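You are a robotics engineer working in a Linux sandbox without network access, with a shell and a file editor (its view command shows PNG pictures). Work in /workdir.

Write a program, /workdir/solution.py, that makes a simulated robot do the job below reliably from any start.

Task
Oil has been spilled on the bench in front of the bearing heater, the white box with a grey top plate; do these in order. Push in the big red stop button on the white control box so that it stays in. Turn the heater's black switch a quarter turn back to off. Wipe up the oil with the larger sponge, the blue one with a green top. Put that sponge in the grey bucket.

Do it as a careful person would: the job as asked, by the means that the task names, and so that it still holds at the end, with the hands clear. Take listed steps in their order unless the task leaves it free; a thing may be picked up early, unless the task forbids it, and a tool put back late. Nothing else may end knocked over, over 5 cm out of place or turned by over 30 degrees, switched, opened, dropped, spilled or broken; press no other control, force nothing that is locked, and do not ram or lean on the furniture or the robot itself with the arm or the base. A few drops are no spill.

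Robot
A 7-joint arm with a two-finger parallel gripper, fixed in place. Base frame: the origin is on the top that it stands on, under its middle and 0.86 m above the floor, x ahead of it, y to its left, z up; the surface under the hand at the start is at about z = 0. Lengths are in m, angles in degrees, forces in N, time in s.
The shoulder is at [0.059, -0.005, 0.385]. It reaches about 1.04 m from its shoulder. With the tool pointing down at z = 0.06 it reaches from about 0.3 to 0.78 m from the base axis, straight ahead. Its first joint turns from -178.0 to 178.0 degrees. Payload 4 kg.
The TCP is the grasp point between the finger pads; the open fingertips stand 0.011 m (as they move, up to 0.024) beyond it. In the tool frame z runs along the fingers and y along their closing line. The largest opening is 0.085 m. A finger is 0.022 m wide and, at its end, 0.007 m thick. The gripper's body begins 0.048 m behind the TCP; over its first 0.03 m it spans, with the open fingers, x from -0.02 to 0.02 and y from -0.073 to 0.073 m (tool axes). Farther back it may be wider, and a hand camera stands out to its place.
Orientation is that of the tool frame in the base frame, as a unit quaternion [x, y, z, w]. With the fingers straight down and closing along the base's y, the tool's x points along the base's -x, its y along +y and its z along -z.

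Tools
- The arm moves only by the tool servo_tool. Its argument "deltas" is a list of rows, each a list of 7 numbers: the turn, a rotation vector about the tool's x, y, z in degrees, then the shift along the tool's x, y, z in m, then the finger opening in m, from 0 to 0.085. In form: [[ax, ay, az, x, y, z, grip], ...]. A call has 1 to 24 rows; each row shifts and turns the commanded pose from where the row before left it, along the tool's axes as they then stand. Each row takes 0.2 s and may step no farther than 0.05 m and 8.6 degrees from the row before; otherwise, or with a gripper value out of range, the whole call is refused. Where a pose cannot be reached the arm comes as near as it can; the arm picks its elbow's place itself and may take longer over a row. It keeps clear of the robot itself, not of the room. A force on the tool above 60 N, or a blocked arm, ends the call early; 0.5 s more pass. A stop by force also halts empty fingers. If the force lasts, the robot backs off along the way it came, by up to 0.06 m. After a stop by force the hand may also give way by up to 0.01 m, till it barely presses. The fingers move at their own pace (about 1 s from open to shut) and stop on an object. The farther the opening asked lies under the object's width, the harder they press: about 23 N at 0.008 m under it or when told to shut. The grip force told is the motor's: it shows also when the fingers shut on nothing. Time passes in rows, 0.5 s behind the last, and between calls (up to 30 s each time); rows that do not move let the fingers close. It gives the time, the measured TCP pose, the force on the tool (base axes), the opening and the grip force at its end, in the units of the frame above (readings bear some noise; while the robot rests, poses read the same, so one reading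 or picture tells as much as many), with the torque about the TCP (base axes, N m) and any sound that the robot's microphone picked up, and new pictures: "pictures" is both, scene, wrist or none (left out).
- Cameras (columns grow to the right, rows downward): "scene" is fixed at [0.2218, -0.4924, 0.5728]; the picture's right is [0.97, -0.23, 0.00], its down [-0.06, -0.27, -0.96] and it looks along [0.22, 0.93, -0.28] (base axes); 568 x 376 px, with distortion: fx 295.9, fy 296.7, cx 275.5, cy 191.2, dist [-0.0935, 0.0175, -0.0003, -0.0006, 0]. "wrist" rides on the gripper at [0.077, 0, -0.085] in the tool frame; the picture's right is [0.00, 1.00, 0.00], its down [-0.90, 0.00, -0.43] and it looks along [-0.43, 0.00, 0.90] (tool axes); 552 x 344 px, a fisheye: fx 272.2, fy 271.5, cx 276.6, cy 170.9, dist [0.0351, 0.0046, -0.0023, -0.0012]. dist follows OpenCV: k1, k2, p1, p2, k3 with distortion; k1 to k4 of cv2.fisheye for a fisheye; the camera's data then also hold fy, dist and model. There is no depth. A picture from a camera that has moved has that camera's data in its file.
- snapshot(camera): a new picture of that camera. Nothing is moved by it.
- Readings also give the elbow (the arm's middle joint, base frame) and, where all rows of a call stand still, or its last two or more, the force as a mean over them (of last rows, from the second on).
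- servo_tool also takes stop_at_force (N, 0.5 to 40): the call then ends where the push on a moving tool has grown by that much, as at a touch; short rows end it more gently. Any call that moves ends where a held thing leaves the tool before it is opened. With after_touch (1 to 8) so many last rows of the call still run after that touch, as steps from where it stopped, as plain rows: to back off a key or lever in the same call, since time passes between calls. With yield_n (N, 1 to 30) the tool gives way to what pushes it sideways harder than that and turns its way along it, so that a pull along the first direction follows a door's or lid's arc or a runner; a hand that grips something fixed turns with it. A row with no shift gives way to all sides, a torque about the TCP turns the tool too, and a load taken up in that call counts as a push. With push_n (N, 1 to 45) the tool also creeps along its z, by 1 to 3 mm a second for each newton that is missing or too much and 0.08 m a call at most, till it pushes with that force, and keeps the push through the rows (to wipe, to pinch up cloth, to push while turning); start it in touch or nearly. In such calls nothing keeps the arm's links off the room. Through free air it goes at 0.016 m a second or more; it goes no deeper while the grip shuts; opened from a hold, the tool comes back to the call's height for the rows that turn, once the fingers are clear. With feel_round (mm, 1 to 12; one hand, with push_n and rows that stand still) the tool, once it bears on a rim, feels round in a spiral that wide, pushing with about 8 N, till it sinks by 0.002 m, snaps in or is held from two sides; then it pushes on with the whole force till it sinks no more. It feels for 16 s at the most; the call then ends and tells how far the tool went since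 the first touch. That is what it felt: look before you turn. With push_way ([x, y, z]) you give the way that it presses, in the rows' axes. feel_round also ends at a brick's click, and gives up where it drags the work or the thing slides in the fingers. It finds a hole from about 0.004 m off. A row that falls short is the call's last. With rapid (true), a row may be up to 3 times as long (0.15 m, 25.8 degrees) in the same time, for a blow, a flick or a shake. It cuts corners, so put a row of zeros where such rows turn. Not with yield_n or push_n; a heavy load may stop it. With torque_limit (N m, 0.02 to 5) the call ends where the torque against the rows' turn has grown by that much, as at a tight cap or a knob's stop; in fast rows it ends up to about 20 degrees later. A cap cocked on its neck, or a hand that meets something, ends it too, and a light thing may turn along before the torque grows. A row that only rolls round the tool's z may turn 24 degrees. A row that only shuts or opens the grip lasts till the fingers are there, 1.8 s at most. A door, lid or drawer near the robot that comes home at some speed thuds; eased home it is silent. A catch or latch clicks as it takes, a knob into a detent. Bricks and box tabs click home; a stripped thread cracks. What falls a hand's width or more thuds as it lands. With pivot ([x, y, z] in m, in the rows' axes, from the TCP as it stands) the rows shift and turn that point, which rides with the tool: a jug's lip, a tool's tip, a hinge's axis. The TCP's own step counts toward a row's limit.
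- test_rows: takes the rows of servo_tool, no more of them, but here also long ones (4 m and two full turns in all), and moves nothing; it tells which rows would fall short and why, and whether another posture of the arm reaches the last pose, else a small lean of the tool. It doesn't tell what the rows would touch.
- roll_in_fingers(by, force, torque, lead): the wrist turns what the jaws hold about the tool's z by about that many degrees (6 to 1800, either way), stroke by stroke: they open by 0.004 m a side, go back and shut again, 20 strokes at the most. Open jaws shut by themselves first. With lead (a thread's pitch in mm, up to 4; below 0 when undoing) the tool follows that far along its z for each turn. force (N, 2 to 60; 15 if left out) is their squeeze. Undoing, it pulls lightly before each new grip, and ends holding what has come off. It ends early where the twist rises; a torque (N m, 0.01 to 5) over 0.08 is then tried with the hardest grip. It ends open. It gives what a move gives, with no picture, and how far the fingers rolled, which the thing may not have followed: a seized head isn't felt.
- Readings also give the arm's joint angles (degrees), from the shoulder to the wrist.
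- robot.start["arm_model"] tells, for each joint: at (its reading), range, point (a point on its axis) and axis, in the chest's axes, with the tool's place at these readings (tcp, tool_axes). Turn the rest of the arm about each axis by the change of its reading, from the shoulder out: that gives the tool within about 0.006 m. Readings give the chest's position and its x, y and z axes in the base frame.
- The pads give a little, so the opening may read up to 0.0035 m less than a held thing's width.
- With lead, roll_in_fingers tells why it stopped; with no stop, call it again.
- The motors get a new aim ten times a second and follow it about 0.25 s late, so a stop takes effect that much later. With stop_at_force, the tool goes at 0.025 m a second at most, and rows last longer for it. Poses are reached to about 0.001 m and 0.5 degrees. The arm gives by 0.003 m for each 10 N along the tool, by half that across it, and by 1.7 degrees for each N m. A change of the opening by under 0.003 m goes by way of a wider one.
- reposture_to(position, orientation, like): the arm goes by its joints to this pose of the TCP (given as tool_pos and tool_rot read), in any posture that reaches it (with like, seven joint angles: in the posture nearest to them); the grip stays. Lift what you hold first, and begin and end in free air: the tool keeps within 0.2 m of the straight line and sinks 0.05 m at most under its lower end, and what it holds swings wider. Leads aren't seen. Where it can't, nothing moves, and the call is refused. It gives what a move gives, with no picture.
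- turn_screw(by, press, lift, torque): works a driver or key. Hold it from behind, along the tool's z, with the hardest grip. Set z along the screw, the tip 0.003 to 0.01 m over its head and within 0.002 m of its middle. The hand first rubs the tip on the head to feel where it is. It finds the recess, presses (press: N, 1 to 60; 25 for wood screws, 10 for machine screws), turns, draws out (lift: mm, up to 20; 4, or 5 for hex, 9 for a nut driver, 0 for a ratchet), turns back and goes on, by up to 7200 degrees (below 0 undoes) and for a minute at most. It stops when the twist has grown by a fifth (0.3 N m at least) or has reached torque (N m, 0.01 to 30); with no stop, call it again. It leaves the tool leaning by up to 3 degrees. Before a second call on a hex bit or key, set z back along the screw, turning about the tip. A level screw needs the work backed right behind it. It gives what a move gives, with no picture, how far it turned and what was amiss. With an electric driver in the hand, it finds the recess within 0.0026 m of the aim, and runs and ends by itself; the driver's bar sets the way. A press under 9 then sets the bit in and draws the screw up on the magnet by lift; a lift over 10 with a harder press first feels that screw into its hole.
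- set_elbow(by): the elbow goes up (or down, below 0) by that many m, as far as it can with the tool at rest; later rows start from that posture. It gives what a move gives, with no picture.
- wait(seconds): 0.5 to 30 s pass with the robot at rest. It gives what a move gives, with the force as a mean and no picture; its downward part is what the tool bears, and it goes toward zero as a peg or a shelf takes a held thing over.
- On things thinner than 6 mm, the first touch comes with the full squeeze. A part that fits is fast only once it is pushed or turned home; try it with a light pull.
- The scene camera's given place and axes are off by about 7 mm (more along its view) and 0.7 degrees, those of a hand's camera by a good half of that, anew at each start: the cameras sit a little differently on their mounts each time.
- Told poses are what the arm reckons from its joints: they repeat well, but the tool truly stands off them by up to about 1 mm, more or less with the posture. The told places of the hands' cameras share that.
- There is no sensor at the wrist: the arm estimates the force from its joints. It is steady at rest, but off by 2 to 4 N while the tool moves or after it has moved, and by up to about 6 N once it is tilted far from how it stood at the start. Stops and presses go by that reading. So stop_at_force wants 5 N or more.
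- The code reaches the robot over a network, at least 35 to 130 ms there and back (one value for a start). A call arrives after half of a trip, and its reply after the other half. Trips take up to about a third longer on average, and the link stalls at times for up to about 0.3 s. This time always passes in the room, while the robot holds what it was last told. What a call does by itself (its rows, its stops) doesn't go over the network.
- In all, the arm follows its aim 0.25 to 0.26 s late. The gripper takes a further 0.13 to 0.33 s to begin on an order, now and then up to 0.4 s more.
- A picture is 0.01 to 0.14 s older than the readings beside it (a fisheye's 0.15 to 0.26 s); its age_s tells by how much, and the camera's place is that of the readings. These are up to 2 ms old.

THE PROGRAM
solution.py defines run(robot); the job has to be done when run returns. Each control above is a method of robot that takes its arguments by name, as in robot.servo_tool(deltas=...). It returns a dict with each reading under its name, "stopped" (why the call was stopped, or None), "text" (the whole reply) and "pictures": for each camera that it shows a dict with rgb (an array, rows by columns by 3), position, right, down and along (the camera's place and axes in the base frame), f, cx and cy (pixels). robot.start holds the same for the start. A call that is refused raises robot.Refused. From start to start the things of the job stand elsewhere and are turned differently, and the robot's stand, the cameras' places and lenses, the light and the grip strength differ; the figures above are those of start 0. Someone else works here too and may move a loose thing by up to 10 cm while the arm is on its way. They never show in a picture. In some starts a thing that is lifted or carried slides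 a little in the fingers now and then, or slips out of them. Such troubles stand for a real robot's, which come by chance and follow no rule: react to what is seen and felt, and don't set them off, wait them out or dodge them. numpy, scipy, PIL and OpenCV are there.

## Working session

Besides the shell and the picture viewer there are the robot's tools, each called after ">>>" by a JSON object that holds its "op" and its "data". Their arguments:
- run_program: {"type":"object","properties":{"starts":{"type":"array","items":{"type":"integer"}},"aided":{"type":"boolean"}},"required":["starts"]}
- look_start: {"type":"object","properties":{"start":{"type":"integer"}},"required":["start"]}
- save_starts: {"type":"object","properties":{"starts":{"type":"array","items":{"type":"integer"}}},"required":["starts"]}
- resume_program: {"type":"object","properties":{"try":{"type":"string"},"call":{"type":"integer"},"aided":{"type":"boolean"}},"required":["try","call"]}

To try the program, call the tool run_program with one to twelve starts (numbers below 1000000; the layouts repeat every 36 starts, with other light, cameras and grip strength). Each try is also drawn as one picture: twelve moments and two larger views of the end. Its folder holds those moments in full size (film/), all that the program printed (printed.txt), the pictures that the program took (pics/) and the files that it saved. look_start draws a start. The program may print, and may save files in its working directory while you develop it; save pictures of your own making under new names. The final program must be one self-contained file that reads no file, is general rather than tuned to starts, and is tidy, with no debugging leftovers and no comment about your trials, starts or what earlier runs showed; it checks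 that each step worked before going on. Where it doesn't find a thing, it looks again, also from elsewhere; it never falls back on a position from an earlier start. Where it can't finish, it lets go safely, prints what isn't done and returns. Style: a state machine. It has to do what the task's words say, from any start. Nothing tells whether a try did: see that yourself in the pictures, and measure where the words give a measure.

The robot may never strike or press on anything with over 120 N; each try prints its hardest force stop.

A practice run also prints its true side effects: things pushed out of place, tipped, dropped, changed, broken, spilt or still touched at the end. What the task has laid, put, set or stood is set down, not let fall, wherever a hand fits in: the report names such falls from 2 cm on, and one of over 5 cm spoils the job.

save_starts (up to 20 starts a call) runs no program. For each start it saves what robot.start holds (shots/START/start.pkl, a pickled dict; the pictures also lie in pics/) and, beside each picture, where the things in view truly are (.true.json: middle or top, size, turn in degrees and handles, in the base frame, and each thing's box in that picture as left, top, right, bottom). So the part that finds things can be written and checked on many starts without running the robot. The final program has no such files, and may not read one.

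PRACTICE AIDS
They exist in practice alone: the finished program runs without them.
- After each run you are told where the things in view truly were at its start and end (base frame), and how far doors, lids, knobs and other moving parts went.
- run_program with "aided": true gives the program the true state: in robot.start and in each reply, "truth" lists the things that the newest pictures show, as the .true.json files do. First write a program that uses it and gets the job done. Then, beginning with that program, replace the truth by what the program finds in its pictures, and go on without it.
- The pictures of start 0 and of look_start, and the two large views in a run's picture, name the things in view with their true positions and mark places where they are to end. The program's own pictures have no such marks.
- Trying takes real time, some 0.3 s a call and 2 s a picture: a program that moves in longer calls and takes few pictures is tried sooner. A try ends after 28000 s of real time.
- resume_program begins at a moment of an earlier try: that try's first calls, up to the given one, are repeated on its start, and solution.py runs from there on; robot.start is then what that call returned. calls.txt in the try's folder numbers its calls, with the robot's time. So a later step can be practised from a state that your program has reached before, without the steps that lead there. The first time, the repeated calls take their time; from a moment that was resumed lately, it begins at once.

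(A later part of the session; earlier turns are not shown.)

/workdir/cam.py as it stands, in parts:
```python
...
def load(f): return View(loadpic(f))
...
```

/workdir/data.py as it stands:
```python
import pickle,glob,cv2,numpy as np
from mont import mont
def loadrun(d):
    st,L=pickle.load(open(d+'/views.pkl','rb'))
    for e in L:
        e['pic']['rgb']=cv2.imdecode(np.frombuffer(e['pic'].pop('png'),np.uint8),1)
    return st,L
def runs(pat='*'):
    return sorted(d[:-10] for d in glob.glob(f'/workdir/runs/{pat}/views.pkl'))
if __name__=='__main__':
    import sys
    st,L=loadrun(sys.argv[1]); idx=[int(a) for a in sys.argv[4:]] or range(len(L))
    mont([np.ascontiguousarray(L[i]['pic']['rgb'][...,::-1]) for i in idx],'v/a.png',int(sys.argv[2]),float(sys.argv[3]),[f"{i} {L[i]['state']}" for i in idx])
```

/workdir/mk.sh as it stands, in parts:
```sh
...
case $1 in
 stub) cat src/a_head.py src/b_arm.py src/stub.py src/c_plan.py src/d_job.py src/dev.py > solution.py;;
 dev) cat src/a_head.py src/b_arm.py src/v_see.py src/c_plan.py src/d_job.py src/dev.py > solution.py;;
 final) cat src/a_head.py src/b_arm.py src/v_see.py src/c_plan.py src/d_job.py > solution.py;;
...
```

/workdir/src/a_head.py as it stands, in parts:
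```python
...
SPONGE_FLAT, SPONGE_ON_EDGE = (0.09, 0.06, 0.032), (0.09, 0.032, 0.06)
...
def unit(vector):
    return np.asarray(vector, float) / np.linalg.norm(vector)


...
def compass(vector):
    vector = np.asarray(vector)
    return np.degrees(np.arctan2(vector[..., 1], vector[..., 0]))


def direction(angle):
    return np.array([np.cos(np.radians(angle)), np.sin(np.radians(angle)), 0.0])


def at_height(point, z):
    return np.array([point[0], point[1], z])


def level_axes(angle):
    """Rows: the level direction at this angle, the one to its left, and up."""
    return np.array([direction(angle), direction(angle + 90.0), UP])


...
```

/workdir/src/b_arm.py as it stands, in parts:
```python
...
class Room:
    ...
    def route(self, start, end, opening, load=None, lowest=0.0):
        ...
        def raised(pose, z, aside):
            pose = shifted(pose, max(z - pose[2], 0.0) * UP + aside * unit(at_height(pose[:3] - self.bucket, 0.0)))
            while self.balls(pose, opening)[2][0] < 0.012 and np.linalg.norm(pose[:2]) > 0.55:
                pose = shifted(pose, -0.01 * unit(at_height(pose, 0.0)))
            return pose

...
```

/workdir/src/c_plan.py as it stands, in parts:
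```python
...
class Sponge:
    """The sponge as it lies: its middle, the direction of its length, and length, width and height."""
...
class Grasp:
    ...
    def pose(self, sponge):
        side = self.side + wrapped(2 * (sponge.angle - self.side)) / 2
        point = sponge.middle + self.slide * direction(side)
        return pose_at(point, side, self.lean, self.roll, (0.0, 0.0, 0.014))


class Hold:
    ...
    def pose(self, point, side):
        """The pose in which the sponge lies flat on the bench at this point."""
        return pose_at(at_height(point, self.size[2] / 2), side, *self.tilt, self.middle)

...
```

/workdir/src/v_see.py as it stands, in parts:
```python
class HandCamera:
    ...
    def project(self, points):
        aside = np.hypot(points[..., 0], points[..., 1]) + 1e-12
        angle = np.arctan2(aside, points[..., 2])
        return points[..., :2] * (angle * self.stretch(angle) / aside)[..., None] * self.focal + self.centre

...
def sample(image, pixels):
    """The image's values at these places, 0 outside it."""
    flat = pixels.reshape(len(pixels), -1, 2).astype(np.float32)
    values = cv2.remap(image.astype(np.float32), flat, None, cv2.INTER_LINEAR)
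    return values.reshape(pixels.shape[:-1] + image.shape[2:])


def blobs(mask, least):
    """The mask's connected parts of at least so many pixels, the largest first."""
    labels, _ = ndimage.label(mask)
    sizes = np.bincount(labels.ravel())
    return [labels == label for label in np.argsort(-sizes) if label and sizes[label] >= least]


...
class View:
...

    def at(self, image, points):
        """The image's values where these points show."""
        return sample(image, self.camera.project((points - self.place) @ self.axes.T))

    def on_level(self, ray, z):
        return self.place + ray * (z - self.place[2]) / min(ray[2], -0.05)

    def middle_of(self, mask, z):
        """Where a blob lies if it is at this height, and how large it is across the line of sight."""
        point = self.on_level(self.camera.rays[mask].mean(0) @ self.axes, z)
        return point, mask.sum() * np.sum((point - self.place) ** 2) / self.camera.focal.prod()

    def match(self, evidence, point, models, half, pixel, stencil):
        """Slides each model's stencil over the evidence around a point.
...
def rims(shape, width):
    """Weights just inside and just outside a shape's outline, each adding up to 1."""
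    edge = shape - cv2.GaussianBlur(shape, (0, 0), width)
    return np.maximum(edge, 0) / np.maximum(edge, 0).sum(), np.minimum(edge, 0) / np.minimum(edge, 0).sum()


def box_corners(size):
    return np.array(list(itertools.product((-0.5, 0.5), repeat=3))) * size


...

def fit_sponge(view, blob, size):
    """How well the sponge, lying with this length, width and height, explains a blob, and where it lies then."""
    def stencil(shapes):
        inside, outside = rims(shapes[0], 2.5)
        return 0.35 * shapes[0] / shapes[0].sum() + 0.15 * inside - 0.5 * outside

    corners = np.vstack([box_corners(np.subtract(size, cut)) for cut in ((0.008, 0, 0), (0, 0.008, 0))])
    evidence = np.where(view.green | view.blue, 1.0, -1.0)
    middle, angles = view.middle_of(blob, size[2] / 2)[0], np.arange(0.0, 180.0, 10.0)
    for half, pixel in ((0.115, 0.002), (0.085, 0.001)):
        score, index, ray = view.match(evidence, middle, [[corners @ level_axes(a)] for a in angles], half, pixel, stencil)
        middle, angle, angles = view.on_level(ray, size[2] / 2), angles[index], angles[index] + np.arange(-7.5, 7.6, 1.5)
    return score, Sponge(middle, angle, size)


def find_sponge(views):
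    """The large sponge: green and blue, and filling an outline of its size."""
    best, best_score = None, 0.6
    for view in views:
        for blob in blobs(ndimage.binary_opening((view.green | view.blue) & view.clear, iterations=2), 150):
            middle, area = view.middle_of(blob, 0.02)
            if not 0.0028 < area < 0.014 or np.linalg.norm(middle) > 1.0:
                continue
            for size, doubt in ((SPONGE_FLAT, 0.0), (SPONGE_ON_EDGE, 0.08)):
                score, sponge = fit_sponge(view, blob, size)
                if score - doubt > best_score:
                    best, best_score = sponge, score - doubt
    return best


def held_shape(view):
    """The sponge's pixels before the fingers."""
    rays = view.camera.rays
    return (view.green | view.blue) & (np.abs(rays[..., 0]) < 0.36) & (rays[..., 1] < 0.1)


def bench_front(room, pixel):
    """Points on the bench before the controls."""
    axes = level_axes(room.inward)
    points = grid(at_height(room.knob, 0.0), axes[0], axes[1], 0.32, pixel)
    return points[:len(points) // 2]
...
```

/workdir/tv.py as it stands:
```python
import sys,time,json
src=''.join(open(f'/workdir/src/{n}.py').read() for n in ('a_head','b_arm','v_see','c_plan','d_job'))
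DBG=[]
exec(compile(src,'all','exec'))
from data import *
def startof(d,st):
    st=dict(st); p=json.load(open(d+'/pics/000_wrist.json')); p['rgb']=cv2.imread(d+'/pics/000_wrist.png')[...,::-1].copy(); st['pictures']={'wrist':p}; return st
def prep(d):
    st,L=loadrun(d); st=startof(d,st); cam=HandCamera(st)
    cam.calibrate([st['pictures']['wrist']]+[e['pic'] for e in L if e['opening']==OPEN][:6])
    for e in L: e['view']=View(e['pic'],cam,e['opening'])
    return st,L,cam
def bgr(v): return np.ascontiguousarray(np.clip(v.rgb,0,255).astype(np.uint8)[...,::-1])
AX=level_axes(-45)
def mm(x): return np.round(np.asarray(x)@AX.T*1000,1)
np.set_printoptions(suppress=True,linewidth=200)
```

View /workdir/v/a.png

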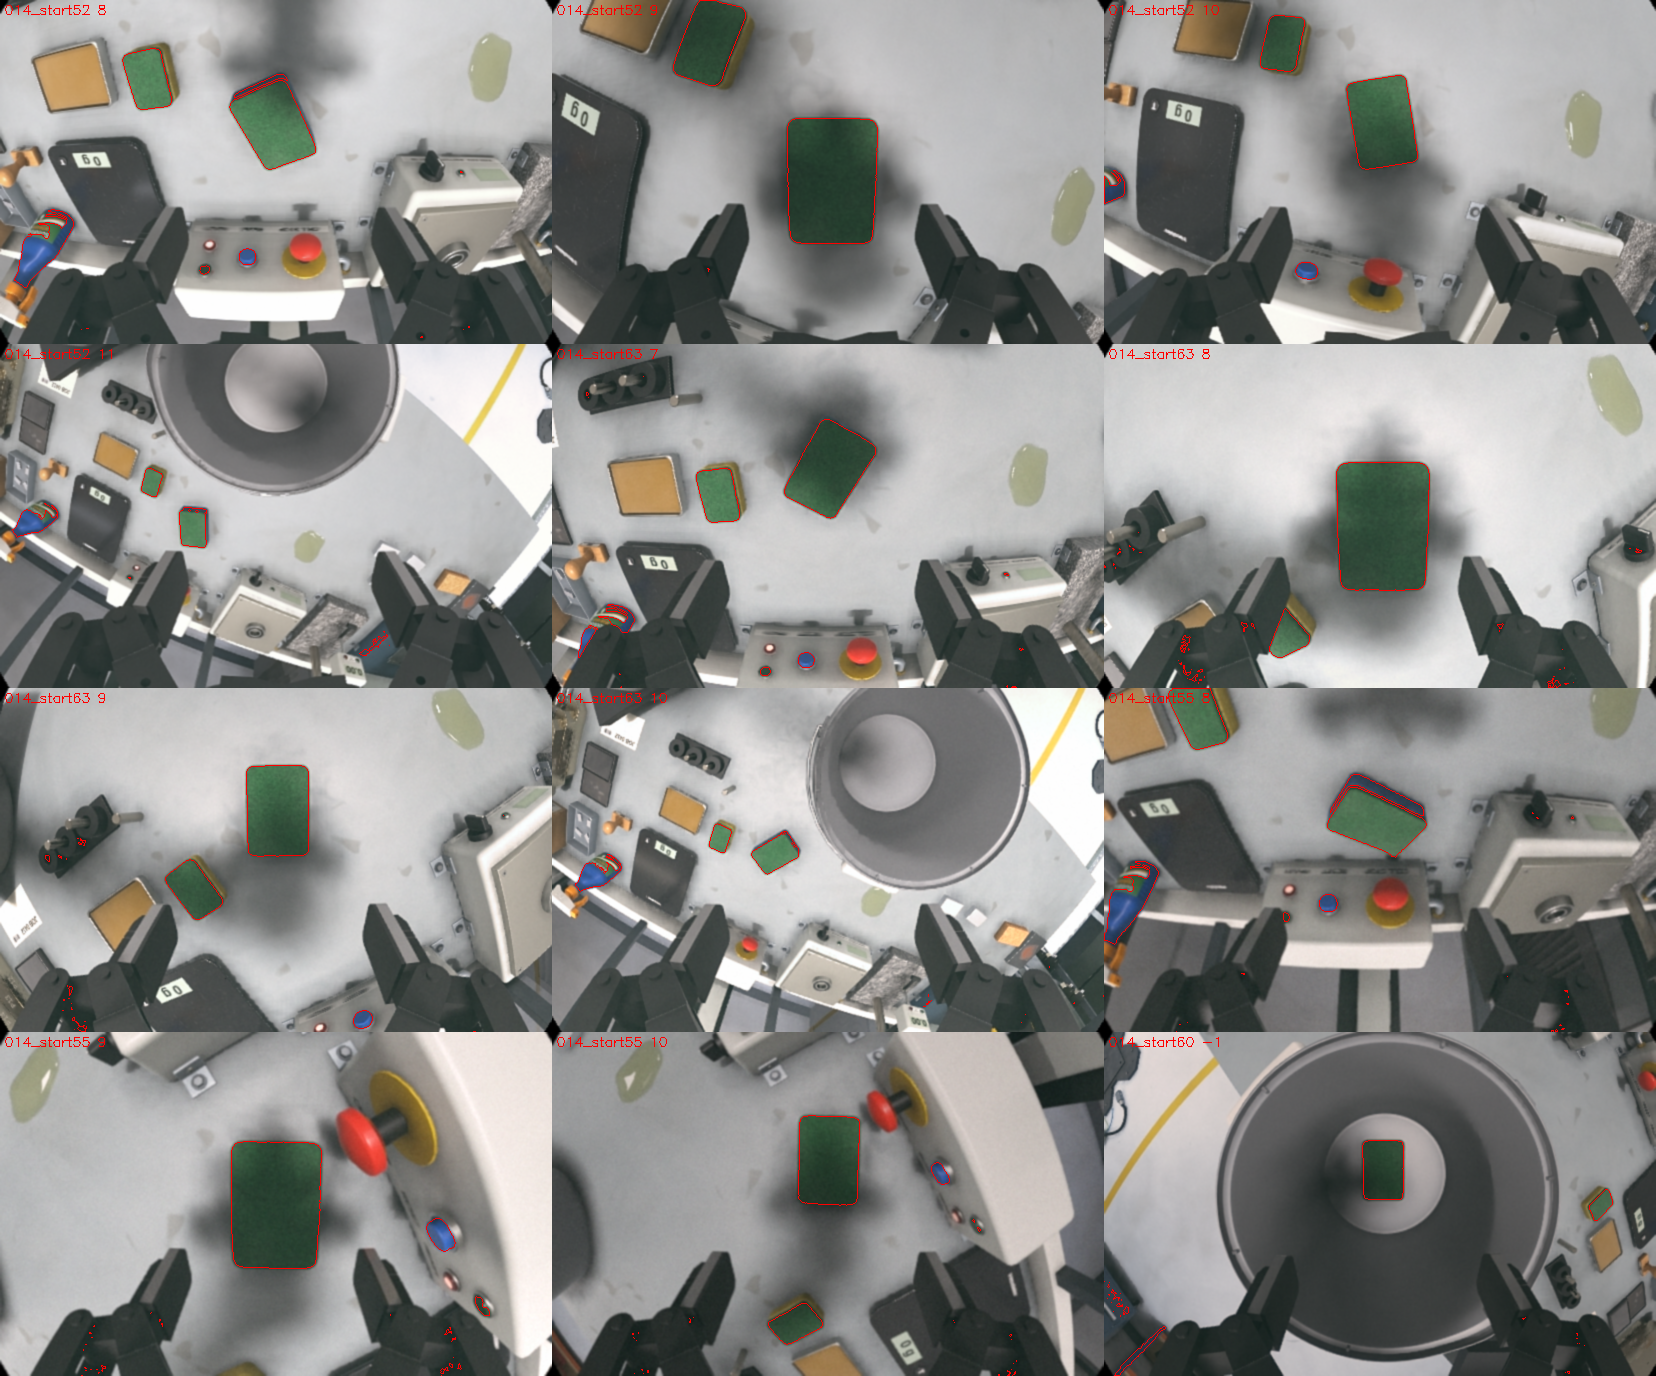

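```bash
cd /workdir && python3 - <<'EOF'
p='src/v_see.py'; s=open(p).read()
a=s.index('def fit_sponge'); b=s.index('def held_shape')
s=s[:a]+'''def fit_sponge(view, blob, size):
    """Where the sponge lies if, with this length, width and height, it makes this blob."""
    def stencil(shapes):
        inside, outside = rims(shapes[0], 2.5)
        return 0.35 * shapes[0] / shapes[0].sum() + 0.15 * inside - 0.5 * outside

    corners = np.vstack([box_corners(np.subtract(size, cut)) for cut in ((0.008, 0, 0), (0, 0.008, 0))])
    evidence = np.where(view.green | view.blue, 1.0, -1.0)
    middle, angles = view.middle_of(blob, size[2] / 2)[0], np.arange(0.0, 180.0, 10.0)
    for half, pixel in ((0.115, 0.002), (0.085, 0.001)):
        models = [[corners @ level_axes(angle)] for angle in angles]
        _, index, ray = view.match(evidence, middle, models, half, pixel, stencil)
        middle, angle = view.on_level(ray, size[2] / 2), angles[index]
        angles = angle + np.arange(-7.5, 7.6, 1.5)
    return Sponge(middle, angle, size)


def overlap(view, blob, sponge):
    """The share that a blob and the sponge's outline have in common. What the hand hides counts half."""
    corners = sponge.middle + box_corners(sponge.size) @ level_axes(sponge.angle)
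    edges = np.concatenate([np.linspace(*pair, 7) for pair in itertools.combinations(corners, 2)])
    hull = cv2.convexHull(np.round(view.pixels(edges)).astype(np.int32))
    outline = cv2.fillConvexPoly(np.zeros(blob.shape, np.uint8), hull, 1) > 0
    common = (outline & view.clear & (view.green | view.blue)).sum() + 0.5 * (outline & ~view.clear).sum()
    return common / (outline | blob).sum()


def find_sponge(views):
    """The large sponge: green and blue, and filling an outline of its size."""
    best, best_score = None, 0.7
    for view in views:
        for blob in blobs(ndimage.binary_opening((view.green | view.blue) & view.clear, iterations=2), 150):
            middle, area = view.middle_of(blob, 0.02)
            if not 0.0028 < area < 0.014 or np.linalg.norm(middle) > 1.0:
                continue
            for size, doubt in ((SPONGE_FLAT, 0.0), (SPONGE_ON_EDGE, 0.05)):
                sponge = fit_sponge(view, blob, size)
                score = overlap(view, blob, sponge) - doubt
                if score > best_score:
                    best, best_score = sponge, score
    return best


'''+s[b:]
s=s.replace('''    def at(self, image, points):
        """The image's values where these points show."""
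        return sample(image, self.camera.project((points - self.place) @ self.axes.T))
''','''    def pixels(self, points):
        return self.camera.project((points - self.place) @ self.axes.T)

    def at(self, image, points):
        """The image's values where these points show."""
        return sample(image, self.pixels(points))
''')
open(p,'w').write(s)
p='src/b_arm.py'; s=open(p).read()
s=s.replace("aside * unit(at_height(pose[:3] - self.bucket, 0.0)))","aside * direction(compass(pose[:3] - self.bucket)))")
s=s.replace("-0.01 * unit(at_height(pose, 0.0)))","-0.01 * direction(compass(pose)))")
open(p,'w').write(s)
EOF
nproc; ls runs | tr '\n' ' '; cat > t21.py <<'EOF'
from tv import *
from multiprocessing import Pool
def one(d):
    cv2.setNumThreads(1)
    try: st,L,cam=prep(d)
    except Exception as e: return []
    out=[]
    for i,e in enumerate(L[:26]):
        if e['held']: continue
        v=e['view']
        for blob in blobs(ndimage.binary_opening((v.green|v.blue)&v.clear,iterations=2),150):
            m,a=v.middle_of(blob,0.02)
            if not 0.002<a<0.014 or np.linalg.norm(m)>1: continue
            f=[fit_sponge(v,blob,s) for s in (SPONGE_FLAT,SPONGE_ON_EDGE)]
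            t=e['truth'].get('cleaning sponge')
            out.append(dict(d=d[-11:],i=i,state=e['state'],m=f[0].middle,ang=f[0].angle,a=a,o=[overlap(v,blob,s) for s in f],t=t,green=(v.green&blob).sum()/blob.sum(),op=e['opening']))
    return out
if __name__=='__main__':
    with Pool(4) as p: R=sum(p.map(one,runs()),[])
    pickle.dump(R,open('v/sp.pkl','wb')); print(len(R))
EOF
time python3 t21.py
```

```text
2
002_start1 004_start1 005_start1 006_start1 007_start1 008_start1 009_start0 009_start2 010_start10 010_start15 010_start20 010_start21 010_start23 010_start33 011_start38 012_start39 012_start41 012_start42 012_start45 012_start48 012_start62 012_start65 012_start67 012_start68 012_start71 013_start40 013_start43 013_start51 014_start44 014_start47 014_start49 014_start50 014_start52 014_start53 014_start54 014_start55 014_start58 014_start60 014_start61 014_start63 756
real	1m16.989s
user	2m20.528s
sys	0m3.604s
```

```bash
cd /workdir && python3 - <<'EOF'
import pickle,numpy as np
np.set_printoptions(suppress=True,linewidth=200)
R=pickle.load(open('v/sp.pkl','rb'))
big=[r for r in R if r['a']>=0.0028]
h,b=np.histogram([r['o'][0] for r in big],np.arange(0,1.01,0.05)); print(list(zip(b.round(2).tolist(),h.tolist())))
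for r in sorted(big,key=lambda r:max(r['o'][0],r['o'][1]-0.05)):
    sc=max(r['o'][0],r['o'][1]-0.05)
    if 0.58<sc<0.86 or r['o'][1]-0.05>r['o'][0] and sc>0.58: print(r['d'],r['i'],r['state'],r['m'][:2].round(3),round(r['a']*1e4),np.round(r['o'],2),round(r['green'],2),r['t'] and r['t']['centre'])
EOF
```

```text
[(0.0, 0), (0.05, 0), (0.1, 0), (0.15, 0), (0.2, 0), (0.25, 1), (0.3, 1), (0.35, 16), (0.4, 38), (0.45, 8), (0.5, 10), (0.55, 38), (0.6, 61), (0.65, 11), (0.7, 5), (0.75, 44), (0.8, 21), (0.85, 45), (0.9, 160), (0.95, 126)]
010_start23 1 survey [ 0.358 -0.497] 87 [0.58 0.49] 0.08 [0.651, 0.123, 0.016]
/009_start0 16 check_bucket [ 0.384 -0.534] 95 [0.58 0.63] 0.11 [0.327, 0.292, 0.02]
014_start50 6 turn_switch [ 0.731 -0.745] 29 [0.58 0.49] 0.0 None
014_start55 1 survey [ 0.362 -0.506] 84 [0.58 0.63] 0.08 None
014_start47 0 survey [ 0.386 -0.533] 90 [0.58 0.62] 0.08 None
010_start21 1 survey [ 0.358 -0.502] 87 [0.58 0.5 ] 0.08 [0.588, -0.02, 0.016]
010_start10 7 turn_switch [0.62  0.002] 31 [0.58 0.38] 0.42 [0.621, -0.018, 0.016]
010_start33 1 survey [ 0.36  -0.498] 84 [0.58 0.48] 0.08 [0.685, 0.025, 0.017]
010_start10 1 survey [ 0.358 -0.496] 83 [0.59 0.63] 0.07 [0.621, -0.018, 0.016]
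014_start60 1 survey [ 0.363 -0.507] 88 [0.59 0.49] 0.08 None
010_start20 1 survey [ 0.363 -0.495] 85 [0.59 0.62] 0.08 [0.616, 0.121, 0.016]
014_start52 1 survey [ 0.364 -0.492] 86 [0.59 0.5 ] 0.08 None
012_start45 1 survey [ 0.355 -0.5  ] 84 [0.58 0.64] 0.07 [0.549, 0.104, 0.016]
012_start62 1 survey [ 0.358 -0.499] 86 [0.59 0.5 ] 0.08 [0.551, 0.166, 0.016]
014_start44 1 survey [ 0.367 -0.502] 84 [0.59 0.5 ] 0.08 None
012_start68 1 survey [ 0.359 -0.503] 84 [0.59 0.51] 0.07 [0.636, -0.021, 0.016]
010_start20 13 pick_sponge [ 0.374 -0.47 ] 69 [0.59 0.61] 0.16 [0.519, 0.121, 0.016]
/009_start0 1 survey [ 0.36  -0.493] 86 [0.59 0.5 ] 0.08 [0.61, 0.023, 0.016]
012_start39 0 survey [ 0.438 -0.473] 78 [0.59 0.52] 0.08 [0.549, 0.384, 0.016]
014_start52 9 pick_sponge [ 0.39  -0.031] 30 [0.6 0.6] 1.0 None
014_start52 21 pick_sponge [ 0.39  -0.031] 30 [0.6 0.6] 1.0 None
014_start52 12 pick_sponge [ 0.391 -0.031] 29 [0.6  0.65] 1.0 None
014_start63 1 survey [ 0.401 -0.464] 85 [0.6 0.5] 0.08 None
013_start51 0 survey [ 0.467 -0.443] 83 [0.58 0.65] 0.1 None
014_start52 18 pick_sponge [ 0.39  -0.031] 29 [0.6  0.64] 1.0 None
014_start52 15 pick_sponge [ 0.39  -0.031] 29 [0.6  0.61] 1.0 None
010_start33 16 check_bucket [ 0.387 -0.542] 70 [0.6  0.49] 0.13 [0.347, 0.346, 0.02]
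014_start49 10 pick_sponge [ 0.338 -0.535] 84 [0.6  0.62] 0.09 None
014_start50 1 survey [ 0.394 -0.463] 84 [0.6 0.5] 0.08 None
013_start40 1 survey [ 0.405 -0.463] 81 [0.6  0.64] 0.08 None
012_start68 0 survey [ 0.391 -0.497] 83 [0.6  0.63] 0.08 [0.636, -0.021, 0.016]
014_start54 0 survey [ 0.438 -0.483] 81 [0.61 0.63] 0.09 None
014_start61 1 survey [ 0.405 -0.463] 83 [0.61 0.64] 0.08 None
014_start53 1 survey [ 0.396 -0.461] 82 [0.61 0.51] 0.08 None
014_start60 12 turn_switch [ 0.738 -0.871] 31 [0.55 0.66] 0.0 None
012_start42 0 survey [ 0.348 -0.555] 91 [0.61 0.62] 0.1 [0.541, -0.006, 0.016]
011_start38 1 survey [ 0.405 -0.465] 82 [0.61 0.51] 0.08 [0.528, 0.062, 0.016]
012_start71 1 survey [ 0.404 -0.46 ] 83 [0.61 0.51] 0.08 [0.618, 0.096, 0.016]
/009_start2 1 survey [ 0.403 -0.462] 84 [0.61 0.51] 0.08 [0.528, 0.062, 0.016]
014_start49 0 survey [ 0.35  -0.535] 85 [0.61 0.63] 0.08 None
013_start43 0 survey [ 0.353 -0.563] 92 [0.61 0.61] 0.1 None
014_start54 1 survey [ 0.404 -0.464] 82 [0.62 0.64] 0.07 None
010_start23 14 pick_sponge [ 0.344 -0.584] 71 [0.56 0.67] 0.04 [0.518, 0.122, 0.016]
010_start15 0 survey [ 0.472 -0.452] 80 [0.62 0.64] 0.08 [0.696, 0.244, 0.016]
012_start65 1 survey [ 0.405 -0.452] 80 [0.62 0.64] 0.08 [0.664, 0.18, 0.016]
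014_start49 8 pick_sponge [ 0.349 -0.543] 85 [0.62 0.63] 0.08 None
010_start21 0 survey [ 0.388 -0.516] 89 [0.62 0.63] 0.1 [0.588, -0.02, 0.016]
012_start48 1 survey [ 0.399 -0.449] 80 [0.62 0.51] 0.08 [0.524, 0.097, 0.016]
014_start50 0 survey [ 0.422 -0.469] 84 [0.62 0.63] 0.09 None
014_start58 1 survey [ 0.4   -0.463] 80 [0.62 0.66] 0.07 None
010_start10 6 turn_switch [ 0.62  -0.009] 30 [0.63 0.37] 0.42 [0.621, -0.018, 0.016]
012_start39 1 survey [ 0.407 -0.449] 78 [0.63 0.65] 0.07 [0.549, 0.384, 0.016]
014_start60 0 survey [ 0.4   -0.517] 88 [0.63 0.62] 0.09 None
014_start55 0 survey [ 0.396 -0.511] 83 [0.63 0.62] 0.08 None
010_start10 0 survey [ 0.387 -0.511] 82 [0.63 0.63] 0.08 [0.621, -0.018, 0.016]
012_start45 0 survey [ 0.383 -0.508] 84 [0.63 0.64] 0.08 [0.549, 0.104, 0.016]
014_start44 0 survey [ 0.398 -0.503] 85 [0.63 0.63] 0.1 None
012_start67 0 survey [ 0.394 -0.499] 87 [0.63 0.61] 0.09 [0.624, -0.015, 0.016]
014_start47 7 pick_sponge [ 0.337 -0.569] 33 [0.4  0.68] 0.08 None
012_start62 0 survey [ 0.39  -0.514] 87 [0.63 0.63] 0.09 [0.551, 0.166, 0.016]
014_start52 14 pick_sponge [ 0.393 -0.505] 86 [0.63 0.63] 0.09 None
012_start41 0 survey [ 0.385 -0.507] 88 [0.63 0.62] 0.09 [0.539, -0.001, 0.016]
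010_start23 0 survey [ 0.388 -0.513] 88 [0.64 0.63] 0.1 [0.651, 0.123, 0.016]
014_start52 25 pick_sponge [ 0.394 -0.505] 85 [0.64 0.63] 0.08 None
014_start63 22 pick_sponge [ 0.435 -0.473] 87 [0.64 0.63] 0.09 None
010_start15 1 survey [ 0.439 -0.426] 79 [0.64 0.68] 0.08 [0.696, 0.244, 0.016]
014_start63 25 pick_sponge [ 0.436 -0.472] 87 [0.64 0.62] 0.1 None
014_start63 16 pick_sponge [ 0.436 -0.476] 87 [0.64 0.62] 0.09 None
014_start52 0 survey [ 0.393 -0.507] 85 [0.64 0.63] 0.09 None
012_start71 0 survey [ 0.431 -0.468] 84 [0.64 0.64] 0.1 [0.618, 0.096, 0.016]
012_start67 6 turn_switch [ 0.621 -0.003] 31 [0.64 0.49] 0.38 [0.624, -0.015, 0.016]
014_start63 13 pick_sponge [ 0.435 -0.475] 87 [0.64 0.64] 0.09 None
/009_start2 0 survey [ 0.438 -0.471] 86 [0.64 0.63] 0.09 [0.528, 0.062, 0.016]
014_start44 9 pick_sponge [ 0.398 -0.503] 85 [0.64 0.63] 0.1 None
014_start52 17 pick_sponge [ 0.394 -0.507] 85 [0.64 0.63] 0.09 None
010_start20 0 survey [ 0.395 -0.508] 86 [0.64 0.63] 0.1 [0.616, 0.121, 0.016]
013_start51 1 survey [ 0.442 -0.422] 81 [0.64 0.65] 0.08 None
014_start52 11 pick_sponge [ 0.394 -0.506] 86 [0.64 0.63] 0.1 None
014_start52 20 pick_sponge [ 0.393 -0.505] 85 [0.64 0.63] 0.09 None
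014_start61 0 survey [ 0.439 -0.47 ] 82 [0.64 0.62] 0.08 None
/009_start0 0 survey [ 0.389 -0.503] 86 [0.64 0.63] 0.09 [0.61, 0.023, 0.016]
012_start68 5 find_switch [ 0.633 -0.008] 33 [0.64 0.44] 0.49 [0.636, -0.021, 0.016]
014_start63 19 pick_sponge [ 0.435 -0.474] 87 [0.65 0.63] 0.1 None
014_start63 0 survey [ 0.435 -0.474] 87 [0.65 0.61] 0.1 None
014_start63 10 pick_sponge [ 0.436 -0.473] 86 [0.65 0.64] 0.09 None
011_start38 0 survey [ 0.437 -0.465] 81 [0.65 0.64] 0.08 [0.528, 0.062, 0.016]
012_start67 7 turn_switch [ 0.622 -0.002] 34 [0.65 0.44] 0.43 [0.624, -0.015, 0.016]
014_start53 0 survey [ 0.426 -0.472] 82 [0.65 0.64] 0.09 None
010_start33 0 survey [ 0.392 -0.501] 84 [0.65 0.64] 0.1 [0.685, 0.025, 0.017]
012_start65 0 survey [ 0.433 -0.469] 81 [0.65 0.64] 0.09 [0.664, 0.18, 0.016]
010_start21 8 pick_sponge [ 0.407 -0.01 ] 30 [0.6 0.7] 1.0 [0.588, -0.02, 0.016]
013_start40 0 survey [ 0.438 -0.468] 81 [0.66 0.64] 0.09 None
014_start44 0 survey [0.513 0.165] 44 [0.66 0.68] 1.0 None
012_start48 0 survey [ 0.423 -0.463] 80 [0.66 0.64] 0.08 [0.524, 0.097, 0.016]
014_start44 8 pick_sponge [ 0.377 -0.488] 62 [0.66 0.68] 0.19 None
014_start58 0 survey [ 0.433 -0.468] 80 [0.66 0.64] 0.08 None
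014_start44 9 pick_sponge [0.512 0.164] 44 [0.66 0.68] 0.99 None
010_start33 8 pick_sponge [ 0.382 -0.418] 42 [0.56 0.73] 0.2 [0.685, 0.025, 0.017]
010_start15 6 pick_sponge [ 0.446 -0.36 ] 33 [0.6  0.73] 0.19 [0.696, 0.244, 0.016]
012_start68 11 pick_sponge [ 0.639 -0.025] 32 [0.7  0.65] 1.0 [0.637, -0.021, 0.016]
010_start10 0 survey [ 0.618 -0.019] 33 [0.71 0.71] 0.73 [0.621, -0.018, 0.016]
010_start20 6 pick_sponge [ 0.382 -0.42 ] 51 [0.49 0.76] 0.2 [0.616, 0.121, 0.016]
010_start23 6 pick_sponge [ 0.378 -0.424] 45 [0.54 0.77] 0.24 [0.651, 0.123, 0.016]
013_start51 6 pick_sponge [ 0.447 -0.356] 34 [0.64 0.78] 0.21 None
014_start55 5 find_switch [ 0.618 -0.014] 38 [0.73 0.45] 0.5 None
012_start62 0 survey [0.547 0.162] 47 [0.74 0.78] 0.98 [0.551, 0.166, 0.016]
014_start50 11 pick_sponge [0.58  0.354] 36 [0.74 0.6 ] 1.0 None
013_start43 6 turn_switch [ 0.508 -0.011] 41 [0.75 0.56] 0.49 None
014_start49 13 pick_sponge [0.4   0.102] 33 [0.76 0.6 ] 1.0 None
012_start67 11 pick_sponge [ 0.629 -0.018] 37 [0.76 0.6 ] 1.0 [0.624, -0.017, 0.016]
010_start33 5 find_switch [0.682 0.028] 39 [0.76 0.6 ] 0.6 [0.685, 0.025, 0.017]
010_start10 15 pick_sponge [0.516 0.116] 33 [0.76 0.57] 1.0 [0.519, 0.122, 0.016]
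014_start53 10 pick_sponge [0.616 0.108] 34 [0.77 0.68] 1.0 None
012_start62 11 pick_sponge [0.545 0.169] 33 [0.77 0.6 ] 1.0 [0.551, 0.165, 0.016]
012_start48 11 pick_sponge [0.519 0.1  ] 35 [0.77 0.69] 1.0 [0.523, 0.097, 0.016]
010_start15 5 find_switch [0.713 0.222] 46 [0.77 0.55] 1.0 [0.696, 0.244, 0.016]
010_start23 9 pick_sponge [0.653 0.13 ] 38 [0.77 0.58] 1.0 [0.653, 0.123, 0.016]
012_start65 9 pick_sponge [0.673 0.175] 35 [0.77 0.66] 1.0 [0.666, 0.179, 0.016]
014_start47 10 pick_sponge [0.471 0.045] 34 [0.77 0.72] 1.0 None
014_start58 21 pick_sponge [0.605 0.154] 34 [0.77 0.57] 1.0 None
012_start71 11 pick_sponge [0.619 0.09 ] 36 [0.77 0.68] 1.0 [0.618, 0.096, 0.016]
010_start15 16 pick_sponge [0.584 0.197] 37 [0.77 0.64] 1.0 [0.589, 0.195, 0.016]
014_start60 16 pick_sponge [0.562 0.111] 35 [0.77 0.57] 1.0 None
014_start49 18 check_bucket [-0.169  0.986] 47 [0.77 0.75] 0.0 None
014_start61 10 pick_sponge [0.614 0.22 ] 35 [0.77 0.64] 1.0 None
012_start45 11 pick_sponge [0.55  0.103] 33 [0.77 0.71] 1.0 [0.549, 0.103, 0.016]
012_start41 10 pick_sponge [ 0.536 -0.005] 36 [0.77 0.64] 1.0 [0.539, -0.002, 0.016]
014_start58 11 pick_sponge [0.663 0.13 ] 34 [0.77 0.66] 1.0 None
013_start40 11 pick_sponge [0.546 0.204] 35 [0.77 0.63] 1.0 None
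012_start65 16 pick_sponge [0.563 0.154] 37 [0.78 0.65] 1.0 [0.556, 0.155, 0.016]
014_start54 10 pick_sponge [0.588 0.092] 35 [0.78 0.59] 1.0 None
/009_start2 11 pick_sponge [0.536 0.061] 37 [0.78 0.62] 1.0 [0.529, 0.062, 0.016]
010_start20 16 pick_sponge [0.523 0.128] 36 [0.78 0.67] 1.0 [0.52, 0.122, 0.016]
010_start15 9 pick_sponge [0.693 0.248] 36 [0.78 0.66] 1.0 [0.697, 0.245, 0.016]
013_start43 10 pick_sponge [ 0.503 -0.014] 34 [0.78 0.67] 1.0 None
013_start51 16 pick_sponge [0.634 0.181] 36 [0.78 0.72] 1.0 None
/009_start0 11 pick_sponge [0.619 0.022] 35 [0.78 0.67] 1.0 [0.611, 0.023, 0.016]
013_start51 9 pick_sponge [0.696 0.246] 35 [0.78 0.58] 1.0 None
014_start60 9 pick_sponge [0.6   0.136] 36 [0.78 0.69] 1.0 None
010_start20 9 pick_sponge [0.625 0.121] 35 [0.78 0.67] 1.0 [0.617, 0.121, 0.016]
014_start44 12 pick_sponge [0.519 0.168] 35 [0.78 0.69] 1.0 None
011_start38 11 pick_sponge [0.533 0.059] 36 [0.78 0.65] 1.0 [0.53, 0.061, 0.016]
014_start54 6 turn_switch [0.587 0.096] 41 [0.78 0.58] 0.63 None
010_start23 17 pick_sponge [0.524 0.126] 35 [0.78 0.58] 1.0 [0.519, 0.123, 0.016]
014_start55 13 pick_sponge [ 0.624 -0.01 ] 40 [0.78 0.56] 1.0 None
012_start42 10 pick_sponge [ 0.539 -0.002] 35 [0.79 0.63] 1.0 [0.542, -0.005, 0.016]
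012_start39 11 pick_sponge [0.549 0.381] 36 [0.79 0.65] 1.0 [0.55, 0.384, 0.016]
012_start68 0 survey [ 0.636 -0.022] 42 [0.79 0.55] 0.86 [0.636, -0.021, 0.016]
013_start51 5 find_switch [0.708 0.231] 46 [0.79 0.55] 1.0 None
012_start41 6 turn_switch [0.542 0.009] 39 [0.8  0.58] 0.61 [0.539, -0.001, 0.016]
010_start33 11 pick_sponge [0.692 0.024] 44 [0.8  0.43] 1.0 [0.686, 0.024, 0.016]
010_start21 11 pick_sponge [ 0.592 -0.018] 44 [0.8  0.44] 1.0 [0.591, -0.02, 0.016]
010_start21 6 turn_switch [ 0.587 -0.014] 45 [0.8  0.51] 0.58 [0.588, -0.02, 0.016]
010_start10 11 pick_sponge [ 0.627 -0.014] 44 [0.81 0.44] 1.0 [0.623, -0.018, 0.016]
014_start60 5 find_switch [0.617 0.113] 45 [0.81 0.7 ] 1.0 None
010_start33 0 survey [0.68  0.027] 52 [0.81 0.71] 0.9 [0.685, 0.025, 0.017]
010_start21 7 turn_switch [ 0.587 -0.014] 46 [0.81 0.52] 0.58 [0.588, -0.02, 0.016]
014_start52 7 turn_switch [0.55 0.03] 44 [0.82 0.64] 0.52 None
014_start55 0 survey [ 0.618 -0.017] 55 [0.82 0.8 ] 0.87 None
012_start67 5 find_switch [ 0.624 -0.006] 50 [0.82 0.58] 0.6 [0.624, -0.015, 0.016]
012_start45 0 survey [0.546 0.104] 54 [0.83 0.72] 0.99 [0.549, 0.104, 0.016]
011_start38 0 survey [0.53 0.06] 55 [0.83 0.75] 0.98 [0.528, 0.062, 0.016]
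014_start52 11 pick_sponge [0.546 0.024] 56 [0.84 0.7 ] 0.94 None
014_start53 0 survey [0.614 0.098] 53 [0.84 0.72] 0.97 None
012_start65 0 survey [0.662 0.18 ] 53 [0.84 0.71] 0.95 [0.664, 0.18, 0.016]
010_start10 5 find_switch [ 0.62  -0.015] 48 [0.84 0.6 ] 0.62 [0.621, -0.018, 0.016]
014_start52 20 pick_sponge [0.545 0.023] 56 [0.84 0.71] 0.96 None
014_start52 25 pick_sponge [0.545 0.023] 56 [0.84 0.71] 0.94 None
012_start39 0 survey [0.549 0.387] 57 [0.84 0.8 ] 0.98 [0.549, 0.384, 0.016]
014_start52 17 pick_sponge [0.546 0.022] 55 [0.84 0.71] 0.96 None
014_start52 6 turn_switch [0.549 0.029] 45 [0.84 0.65] 0.53 None
014_start52 0 survey [0.545 0.023] 56 [0.85 0.71] 0.95 None
014_start52 14 pick_sponge [0.546 0.022] 56 [0.85 0.72] 0.94 None
010_start23 0 survey [0.647 0.12 ] 52 [0.85 0.77] 0.98 [0.651, 0.123, 0.016]
013_start40 0 survey [0.546 0.197] 56 [0.85 0.77] 0.99 None
```

```bash
cd /workdir && cat > t22.py <<'EOF'
from tv import *
from multiprocessing import Pool
def fit2(view, blob, size, grow):
    def stencil(shapes):
        inside, outside = rims(shapes[0], 2.5)
        return 0.35 * shapes[0] / shapes[0].sum() + 0.15 * inside - 0.5 * outside
    corners = np.vstack([box_corners(np.subtract(size, cut)+grow) for cut in ((0.008, 0, 0), (0, 0.008, 0))])
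    evidence = np.where(view.green | view.blue, 1.0, -1.0)
    middle, angles = view.middle_of(blob, size[2] / 2)[0], np.arange(0.0, 180.0, 10.0)
    for half, pixel in ((0.115, 0.002), (0.085, 0.001)):
        models = [[corners @ level_axes(angle)] for angle in angles]
        sc, index, ray = view.match(evidence, middle, models, half, pixel, stencil)
        middle, angle = view.on_level(ray, size[2] / 2), angles[index]
        angles = angle + np.arange(-7.5, 7.6, 1.5)
    s=Sponge(middle, angle, size)
    return sc,overlap(view,blob,s),middle,angle
def one(d):
    cv2.setNumThreads(1)
    try: st,L,cam=prep(d)
    except Exception as e: return []
    out=[]
    for i,e in enumerate(L[:22]):
        if e['held']: continue
        v=e['view']
        for blob in blobs(ndimage.binary_opening((v.green|v.blue)&v.clear,iterations=2),150):
            m,a=v.middle_of(blob,0.02)
            if not 0.0028<a<0.014 or np.linalg.norm(m)>1: continue
            f={g:[fit2(v,blob,s,np.array([g,g,0.])) for s in (SPONGE_FLAT,SPONGE_ON_EDGE)] for g in (0.0,0.003)}
            t=e['truth'].get('cleaning sponge')
            out.append(dict(d=d[-11:],i=i,state=e['state'],m=m,a=a,f=f,t=t,green=(v.green&blob).sum()/blob.sum(),op=e['opening'],z=e['pos'][2]))
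    return out
if __name__=='__main__':
    with Pool(2) as p: R=sum(p.map(one,runs()),[])
    pickle.dump(R,open('v/sp.pkl','wb')); print(len(R))
EOF
time python3 t22.py; python3 - <<'EOF'
import pickle,numpy as np
np.set_printoptions(suppress=True,linewidth=200)
R=pickle.load(open('/workdir/v/sp.pkl','rb'))
def cls(r):
    if r['green']<0.3: return 'blue'
    if r['a']<0.0031 and r['green']>0.9 and np.hypot(r['m'][0]-0.41,r['m'][1]+0.01)<0.06: return 'small'
    if r['state']=='pick_sponge' and r['z']<0.075: return 'close'
    if r['state'] in('pick_sponge','check_bucket'): return 'pick'
    return 'other'
for g in (0.0,0.003):
  print('grow',g)
  for c in ('blue','small','close','pick','other'):
    S=[r for r in R if cls(r)==c]
    for k in (0,1):
        a=np.array([r['f'][g][k][:2] for r in S])
        print(' ',c,len(S),'flat edge'.split()[k],'stencil',np.percentile(a[:,0],[0,5,50,95,100]).round(2),'ov',np.percentile(a[:,1],[0,5,50,95,100]).round(2),'mean',np.percentile(a.mean(1),[0,5,50,95,100]).round(2))
  for c in ('close','pick'):
    e=np.array([r['f'][g][0][2][:2]-r['t']['centre'][:2] for r in R if cls(r)==c and r['t'] and r['state']=='pick_sponge']); e=np.linalg.norm(e,axis=1)*1000
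    print(c,'err',np.percentile(e,[50,90,100]).round(1))
EOF
```

```text
569
grow 0.0
  blue 126 flat stencil [0.23 0.34 0.41 0.45 0.46] ov [0.3  0.39 0.59 0.65 0.77] mean [0.26 0.38 0.51 0.54 0.59]
  blue 126 edge stencil [0.35 0.41 0.45 0.47 0.57] ov [0.31 0.44 0.62 0.68 0.78] mean [0.33 0.44 0.53 0.57 0.62]
  small 33 flat stencil [0.32 0.33 0.35 0.39 0.41] ov [0.38 0.4  0.44 0.6  0.6 ] mean [0.36 0.38 0.39 0.49 0.49]
  small 33 edge stencil [0.35 0.35 0.44 0.53 0.54] ov [0.38 0.43 0.51 0.65 0.7 ] mean [0.37 0.4  0.48 0.55 0.56]
  close 83 flat stencil [0.3  0.43 0.49 0.76 0.8 ] ov [0.37 0.75 0.8  0.97 0.97] mean [0.36 0.59 0.64 0.86 0.88]
  close 83 edge stencil [0.24 0.26 0.4  0.48 0.51] ov [0.26 0.44 0.59 0.69 0.72] mean [0.25 0.42 0.49 0.54 0.55]
  pick 150 flat stencil [0.33 0.55 0.69 0.86 0.88] ov [0.43 0.84 0.95 0.98 0.99] mean [0.4  0.73 0.82 0.9  0.92]
  pick 150 edge stencil [0.32 0.41 0.49 0.53 0.72] ov [0.36 0.52 0.56 0.76 0.83] mean [0.34 0.49 0.53 0.63 0.78]
  other 177 flat stencil [0.32 0.43 0.75 0.88 0.91] ov [0.43 0.65 0.92 0.96 0.98] mean [0.37 0.6  0.83 0.9  0.92]
  other 177 edge stencil [0.27 0.35 0.46 0.65 0.79] ov [0.37 0.51 0.71 0.86 0.96] mean [0.34 0.45 0.58 0.73 0.83]
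close err [  4.4   7.4 173.3]
pick err [  2.5   4.5 206.3]
grow 0.003
  blue 126 flat stencil [0.22 0.32 0.42 0.47 0.49] ov [0.35 0.4  0.61 0.66 0.78] mean [0.31 0.38 0.53 0.55 0.59]
  blue 126 edge stencil [0.33 0.41 0.45 0.47 0.56] ov [0.33 0.45 0.66 0.71 0.82] mean [0.36 0.44 0.56 0.58 0.64]
  small 33 flat stencil [0.3  0.32 0.38 0.39 0.39] ov [0.34 0.38 0.44 0.62 0.62] mean [0.32 0.35 0.41 0.5  0.5 ]
  small 33 edge stencil [0.31 0.33 0.41 0.47 0.47] ov [0.38 0.42 0.51 0.6  0.7 ] mean [0.34 0.38 0.47 0.52 0.53]
  close 83 flat stencil [0.15 0.44 0.56 0.92 0.94] ov [0.42 0.73 0.82 0.96 0.97] mean [0.38 0.59 0.69 0.94 0.94]
  close 83 edge stencil [0.16 0.16 0.35 0.47 0.49] ov [0.25 0.54 0.6  0.74 0.77] mean [0.24 0.39 0.48 0.53 0.55]
  pick 150 flat stencil [0.33 0.68 0.88 0.93 0.95] ov [0.37 0.85 0.96 0.98 0.99] mean [0.35 0.77 0.93 0.94 0.95]
  pick 150 edge stencil [0.31 0.42 0.48 0.54 0.67] ov [0.35 0.54 0.56 0.79 0.85] mean [0.33 0.5  0.53 0.65 0.75]
  other 177 flat stencil [0.3  0.43 0.73 0.87 0.93] ov [0.43 0.68 0.93 0.97 0.98] mean [0.4  0.6  0.82 0.91 0.94]
  other 177 edge stencil [0.22 0.31 0.46 0.68 0.75] ov [0.4  0.49 0.73 0.86 0.96] mean [0.35 0.42 0.58 0.77 0.81]
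close err [  3.9   7.7 173.3]
pick err [  2.1   4.8 208.2]
real	1m43.986s
user	3m3.842s
sys	0m2.094s
```

```bash
cd /workdir && python3 - <<'EOF'
import pickle,numpy as np
np.set_printoptions(suppress=True,linewidth=200)
R=pickle.load(open('/workdir/v/sp.pkl','rb'))
for r in sorted(R,key=lambda r:np.mean(r['f'][0.003][0][:2])):
    f=r['f'][0.003]; a=np.mean(f[0][:2]); b=np.mean(f[1][:2])-0.05
    if r['green']>0.3 and r['a']>0.0031 and r['z']>0.04 and (a<0.8 or b>a): print(r['d'],r['i'],r['state'],round(r['z'],2),r['m'][:2].round(3),round(r['a']*1e4),np.round(f[0][:2],2),round(a,2),round(b,2),'<<<' if b>a and b>0.66 else '')
EOF
```

```text
014_start49 0 survey 0.48 [0.406 0.084] 35 [0.44 0.5 ] 0.47 0.45 
014_start49 8 pick_sponge 0.48 [0.405 0.084] 36 [0.45 0.52] 0.49 0.46 
010_start20 0 survey 0.48 [0.631 0.116] 38 [0.47 0.57] 0.52 0.5 
010_start10 0 survey 0.48 [ 0.614 -0.001] 33 [0.46 0.72] 0.59 0.56 
012_start67 7 turn_switch 0.08 [0.617 0.018] 34 [0.52 0.68] 0.6 0.31 
014_start44 9 pick_sponge 0.48 [0.516 0.155] 44 [0.55 0.66] 0.6 0.52 
014_start44 0 survey 0.48 [0.516 0.154] 44 [0.55 0.66] 0.61 0.5 
010_start15 11 find_switch 0.11 [0.605 0.176] 36 [0.37 0.93] 0.65 0.49 
012_start62 0 survey 0.48 [0.549 0.157] 47 [0.6  0.73] 0.67 0.62 
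012_start68 0 survey 0.48 [ 0.63  -0.009] 42 [0.53 0.8 ] 0.67 0.41 
010_start20 11 find_switch 0.11 [0.528 0.113] 36 [0.4  0.94] 0.67 0.59 
012_start68 5 find_switch 0.1 [0.626 0.011] 33 [0.67 0.69] 0.68 0.36 
013_start43 6 turn_switch 0.09 [0.511 0.007] 41 [0.59 0.77] 0.68 0.37 
012_start45 5 find_switch 0.1 [0.553 0.095] 41 [0.44 0.95] 0.69 0.49 
010_start33 5 find_switch 0.11 [0.672 0.042] 39 [0.63 0.77] 0.7 0.49 
014_start55 5 find_switch 0.1 [0.617 0.008] 38 [0.66 0.74] 0.7 0.37 
012_start62 7 turn_switch 0.08 [0.566 0.154] 35 [0.44 0.97] 0.71 0.63 
014_start55 0 survey 0.48 [ 0.617 -0.014] 55 [0.59 0.83] 0.71 0.65 
012_start62 6 turn_switch 0.08 [0.565 0.155] 36 [0.45 0.97] 0.71 0.62 
012_start45 6 turn_switch 0.08 [0.551 0.11 ] 41 [0.5  0.93] 0.72 0.53 
012_start45 7 turn_switch 0.08 [0.55  0.109] 42 [0.51 0.93] 0.72 0.55 
010_start15 12 turn_switch 0.09 [0.597 0.182] 36 [0.51 0.93] 0.72 0.49 
012_start67 5 find_switch 0.1 [0.621 0.005] 50 [0.64 0.8 ] 0.72 0.49 
014_start61 6 turn_switch 0.09 [0.626 0.202] 40 [0.49 0.97] 0.73 0.45 
014_start52 7 turn_switch 0.08 [0.556 0.047] 44 [0.62 0.85] 0.73 0.52 
012_start45 0 survey 0.48 [0.546 0.104] 54 [0.66 0.81] 0.74 0.52 
010_start33 0 survey 0.48 [0.678 0.027] 52 [0.66 0.82] 0.74 0.54 
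/009_start0 6 turn_switch 0.08 [0.607 0.044] 49 [0.66 0.82] 0.74 0.47 
/009_start0 7 turn_switch 0.09 [0.607 0.044] 49 [0.67 0.81] 0.74 0.47 
012_start41 6 turn_switch 0.09 [0.55  0.029] 39 [0.66 0.83] 0.75 0.44 
014_start52 6 turn_switch 0.08 [0.555 0.047] 45 [0.63 0.86] 0.75 0.52 
010_start20 12 turn_switch 0.09 [0.532 0.131] 48 [0.55 0.95] 0.75 0.48 
014_start53 0 survey 0.48 [0.615 0.099] 53 [0.66 0.84] 0.75 0.55 
010_start33 4 find_switch 0.18 [0.679 0.032] 53 [0.65 0.86] 0.75 0.64 
011_start38 0 survey 0.48 [0.529 0.06 ] 55 [0.68 0.83] 0.75 0.54 
012_start39 0 survey 0.48 [0.55  0.387] 57 [0.69 0.83] 0.76 0.62 
014_start52 0 survey 0.48 [0.544 0.024] 56 [0.69 0.84] 0.76 0.54 
012_start42 6 turn_switch 0.09 [0.539 0.008] 55 [0.7  0.82] 0.76 0.5 
012_start65 0 survey 0.48 [0.662 0.18 ] 53 [0.68 0.85] 0.76 0.52 
014_start52 17 pick_sponge 0.48 [0.545 0.023] 55 [0.68 0.85] 0.76 0.54 
013_start40 0 survey 0.48 [0.545 0.197] 56 [0.68 0.85] 0.76 0.57 
/009_start0 0 survey 0.48 [0.605 0.024] 55 [0.66 0.87] 0.76 0.57 
014_start60 11 find_switch 0.1 [0.568 0.098] 48 [0.58 0.95] 0.76 0.55 
014_start52 20 pick_sponge 0.48 [0.544 0.023] 56 [0.68 0.85] 0.77 0.53 
010_start21 0 survey 0.48 [ 0.583 -0.021] 59 [0.66 0.87] 0.77 0.73 
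014_start61 4 find_switch 0.17 [0.622 0.206] 49 [0.57 0.96] 0.77 0.35 
010_start10 4 find_switch 0.17 [ 0.619 -0.007] 56 [0.67 0.87] 0.77 0.64 
014_start52 11 pick_sponge 0.48 [0.544 0.023] 56 [0.69 0.84] 0.77 0.54 
014_start60 5 find_switch 0.1 [0.606 0.12 ] 45 [0.57 0.96] 0.77 0.56 
014_start52 14 pick_sponge 0.48 [0.544 0.023] 56 [0.69 0.85] 0.77 0.54 
014_start54 6 turn_switch 0.08 [0.594 0.114] 41 [0.73 0.81] 0.77 0.43 
013_start51 5 find_switch 0.11 [0.703 0.233] 46 [0.58 0.96] 0.77 0.43 
012_start68 4 find_switch 0.17 [ 0.628 -0.01 ] 51 [0.67 0.88] 0.77 0.51 
010_start10 5 find_switch 0.1 [0.622 0.004] 48 [0.71 0.84] 0.77 0.47 
012_start62 4 find_switch 0.17 [0.559 0.159] 49 [0.57 0.97] 0.77 0.6 
012_start67 4 find_switch 0.17 [ 0.618 -0.002] 53 [0.67 0.88] 0.77 0.63 
/009_start0 2 press_button 0.15 [0.617 0.019] 49 [0.58 0.97] 0.78 0.54 
/009_start0 3 press_button 0.15 [0.617 0.019] 48 [0.58 0.97] 0.78 0.53 
010_start15 5 find_switch 0.11 [0.703 0.233] 46 [0.59 0.97] 0.78 0.42 
014_start49 1 survey 0.38 [0.402 0.09 ] 53 [0.59 0.97] 0.78 0.6 
014_start49 9 pick_sponge 0.38 [0.402 0.089] 52 [0.58 0.98] 0.78 0.61 
010_start15 0 survey 0.48 [0.692 0.238] 54 [0.71 0.85] 0.78 0.56 
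014_start58 0 survey 0.48 [0.655 0.126] 58 [0.7  0.86] 0.78 0.74 
014_start54 0 survey 0.48 [0.581 0.089] 57 [0.71 0.85] 0.78 0.76 
014_start47 0 survey 0.48 [0.464 0.04 ] 57 [0.71 0.86] 0.79 0.55 
010_start15 10 find_switch 0.18 [0.592 0.188] 60 [0.62 0.96] 0.79 0.52 
010_start23 0 survey 0.48 [0.648 0.119] 52 [0.71 0.87] 0.79 0.57 
/009_start2 0 survey 0.48 [0.529 0.06 ] 57 [0.72 0.86] 0.79 0.54 
014_start58 13 find_switch 0.11 [0.604 0.146] 56 [0.63 0.95] 0.79 0.58 
013_start43 5 find_switch 0.11 [ 0.51  -0.004] 57 [0.66 0.93] 0.8 0.47 
010_start21 6 turn_switch 0.09 [0.592 0.002] 45 [0.78 0.81] 0.8 0.44 
012_start71 0 survey 0.48 [0.616 0.095] 58 [0.72 0.88] 0.8 0.62 
/009_start0 5 find_switch 0.1 [0.608 0.039] 56 [0.73 0.87] 0.8 0.48 
013_start51 0 survey 0.48 [0.693 0.239] 56 [0.72 0.87] 0.8 0.56 
012_start42 0 survey 0.48 [ 0.537 -0.01 ] 55 [0.72 0.87] 0.8 0.53 
```

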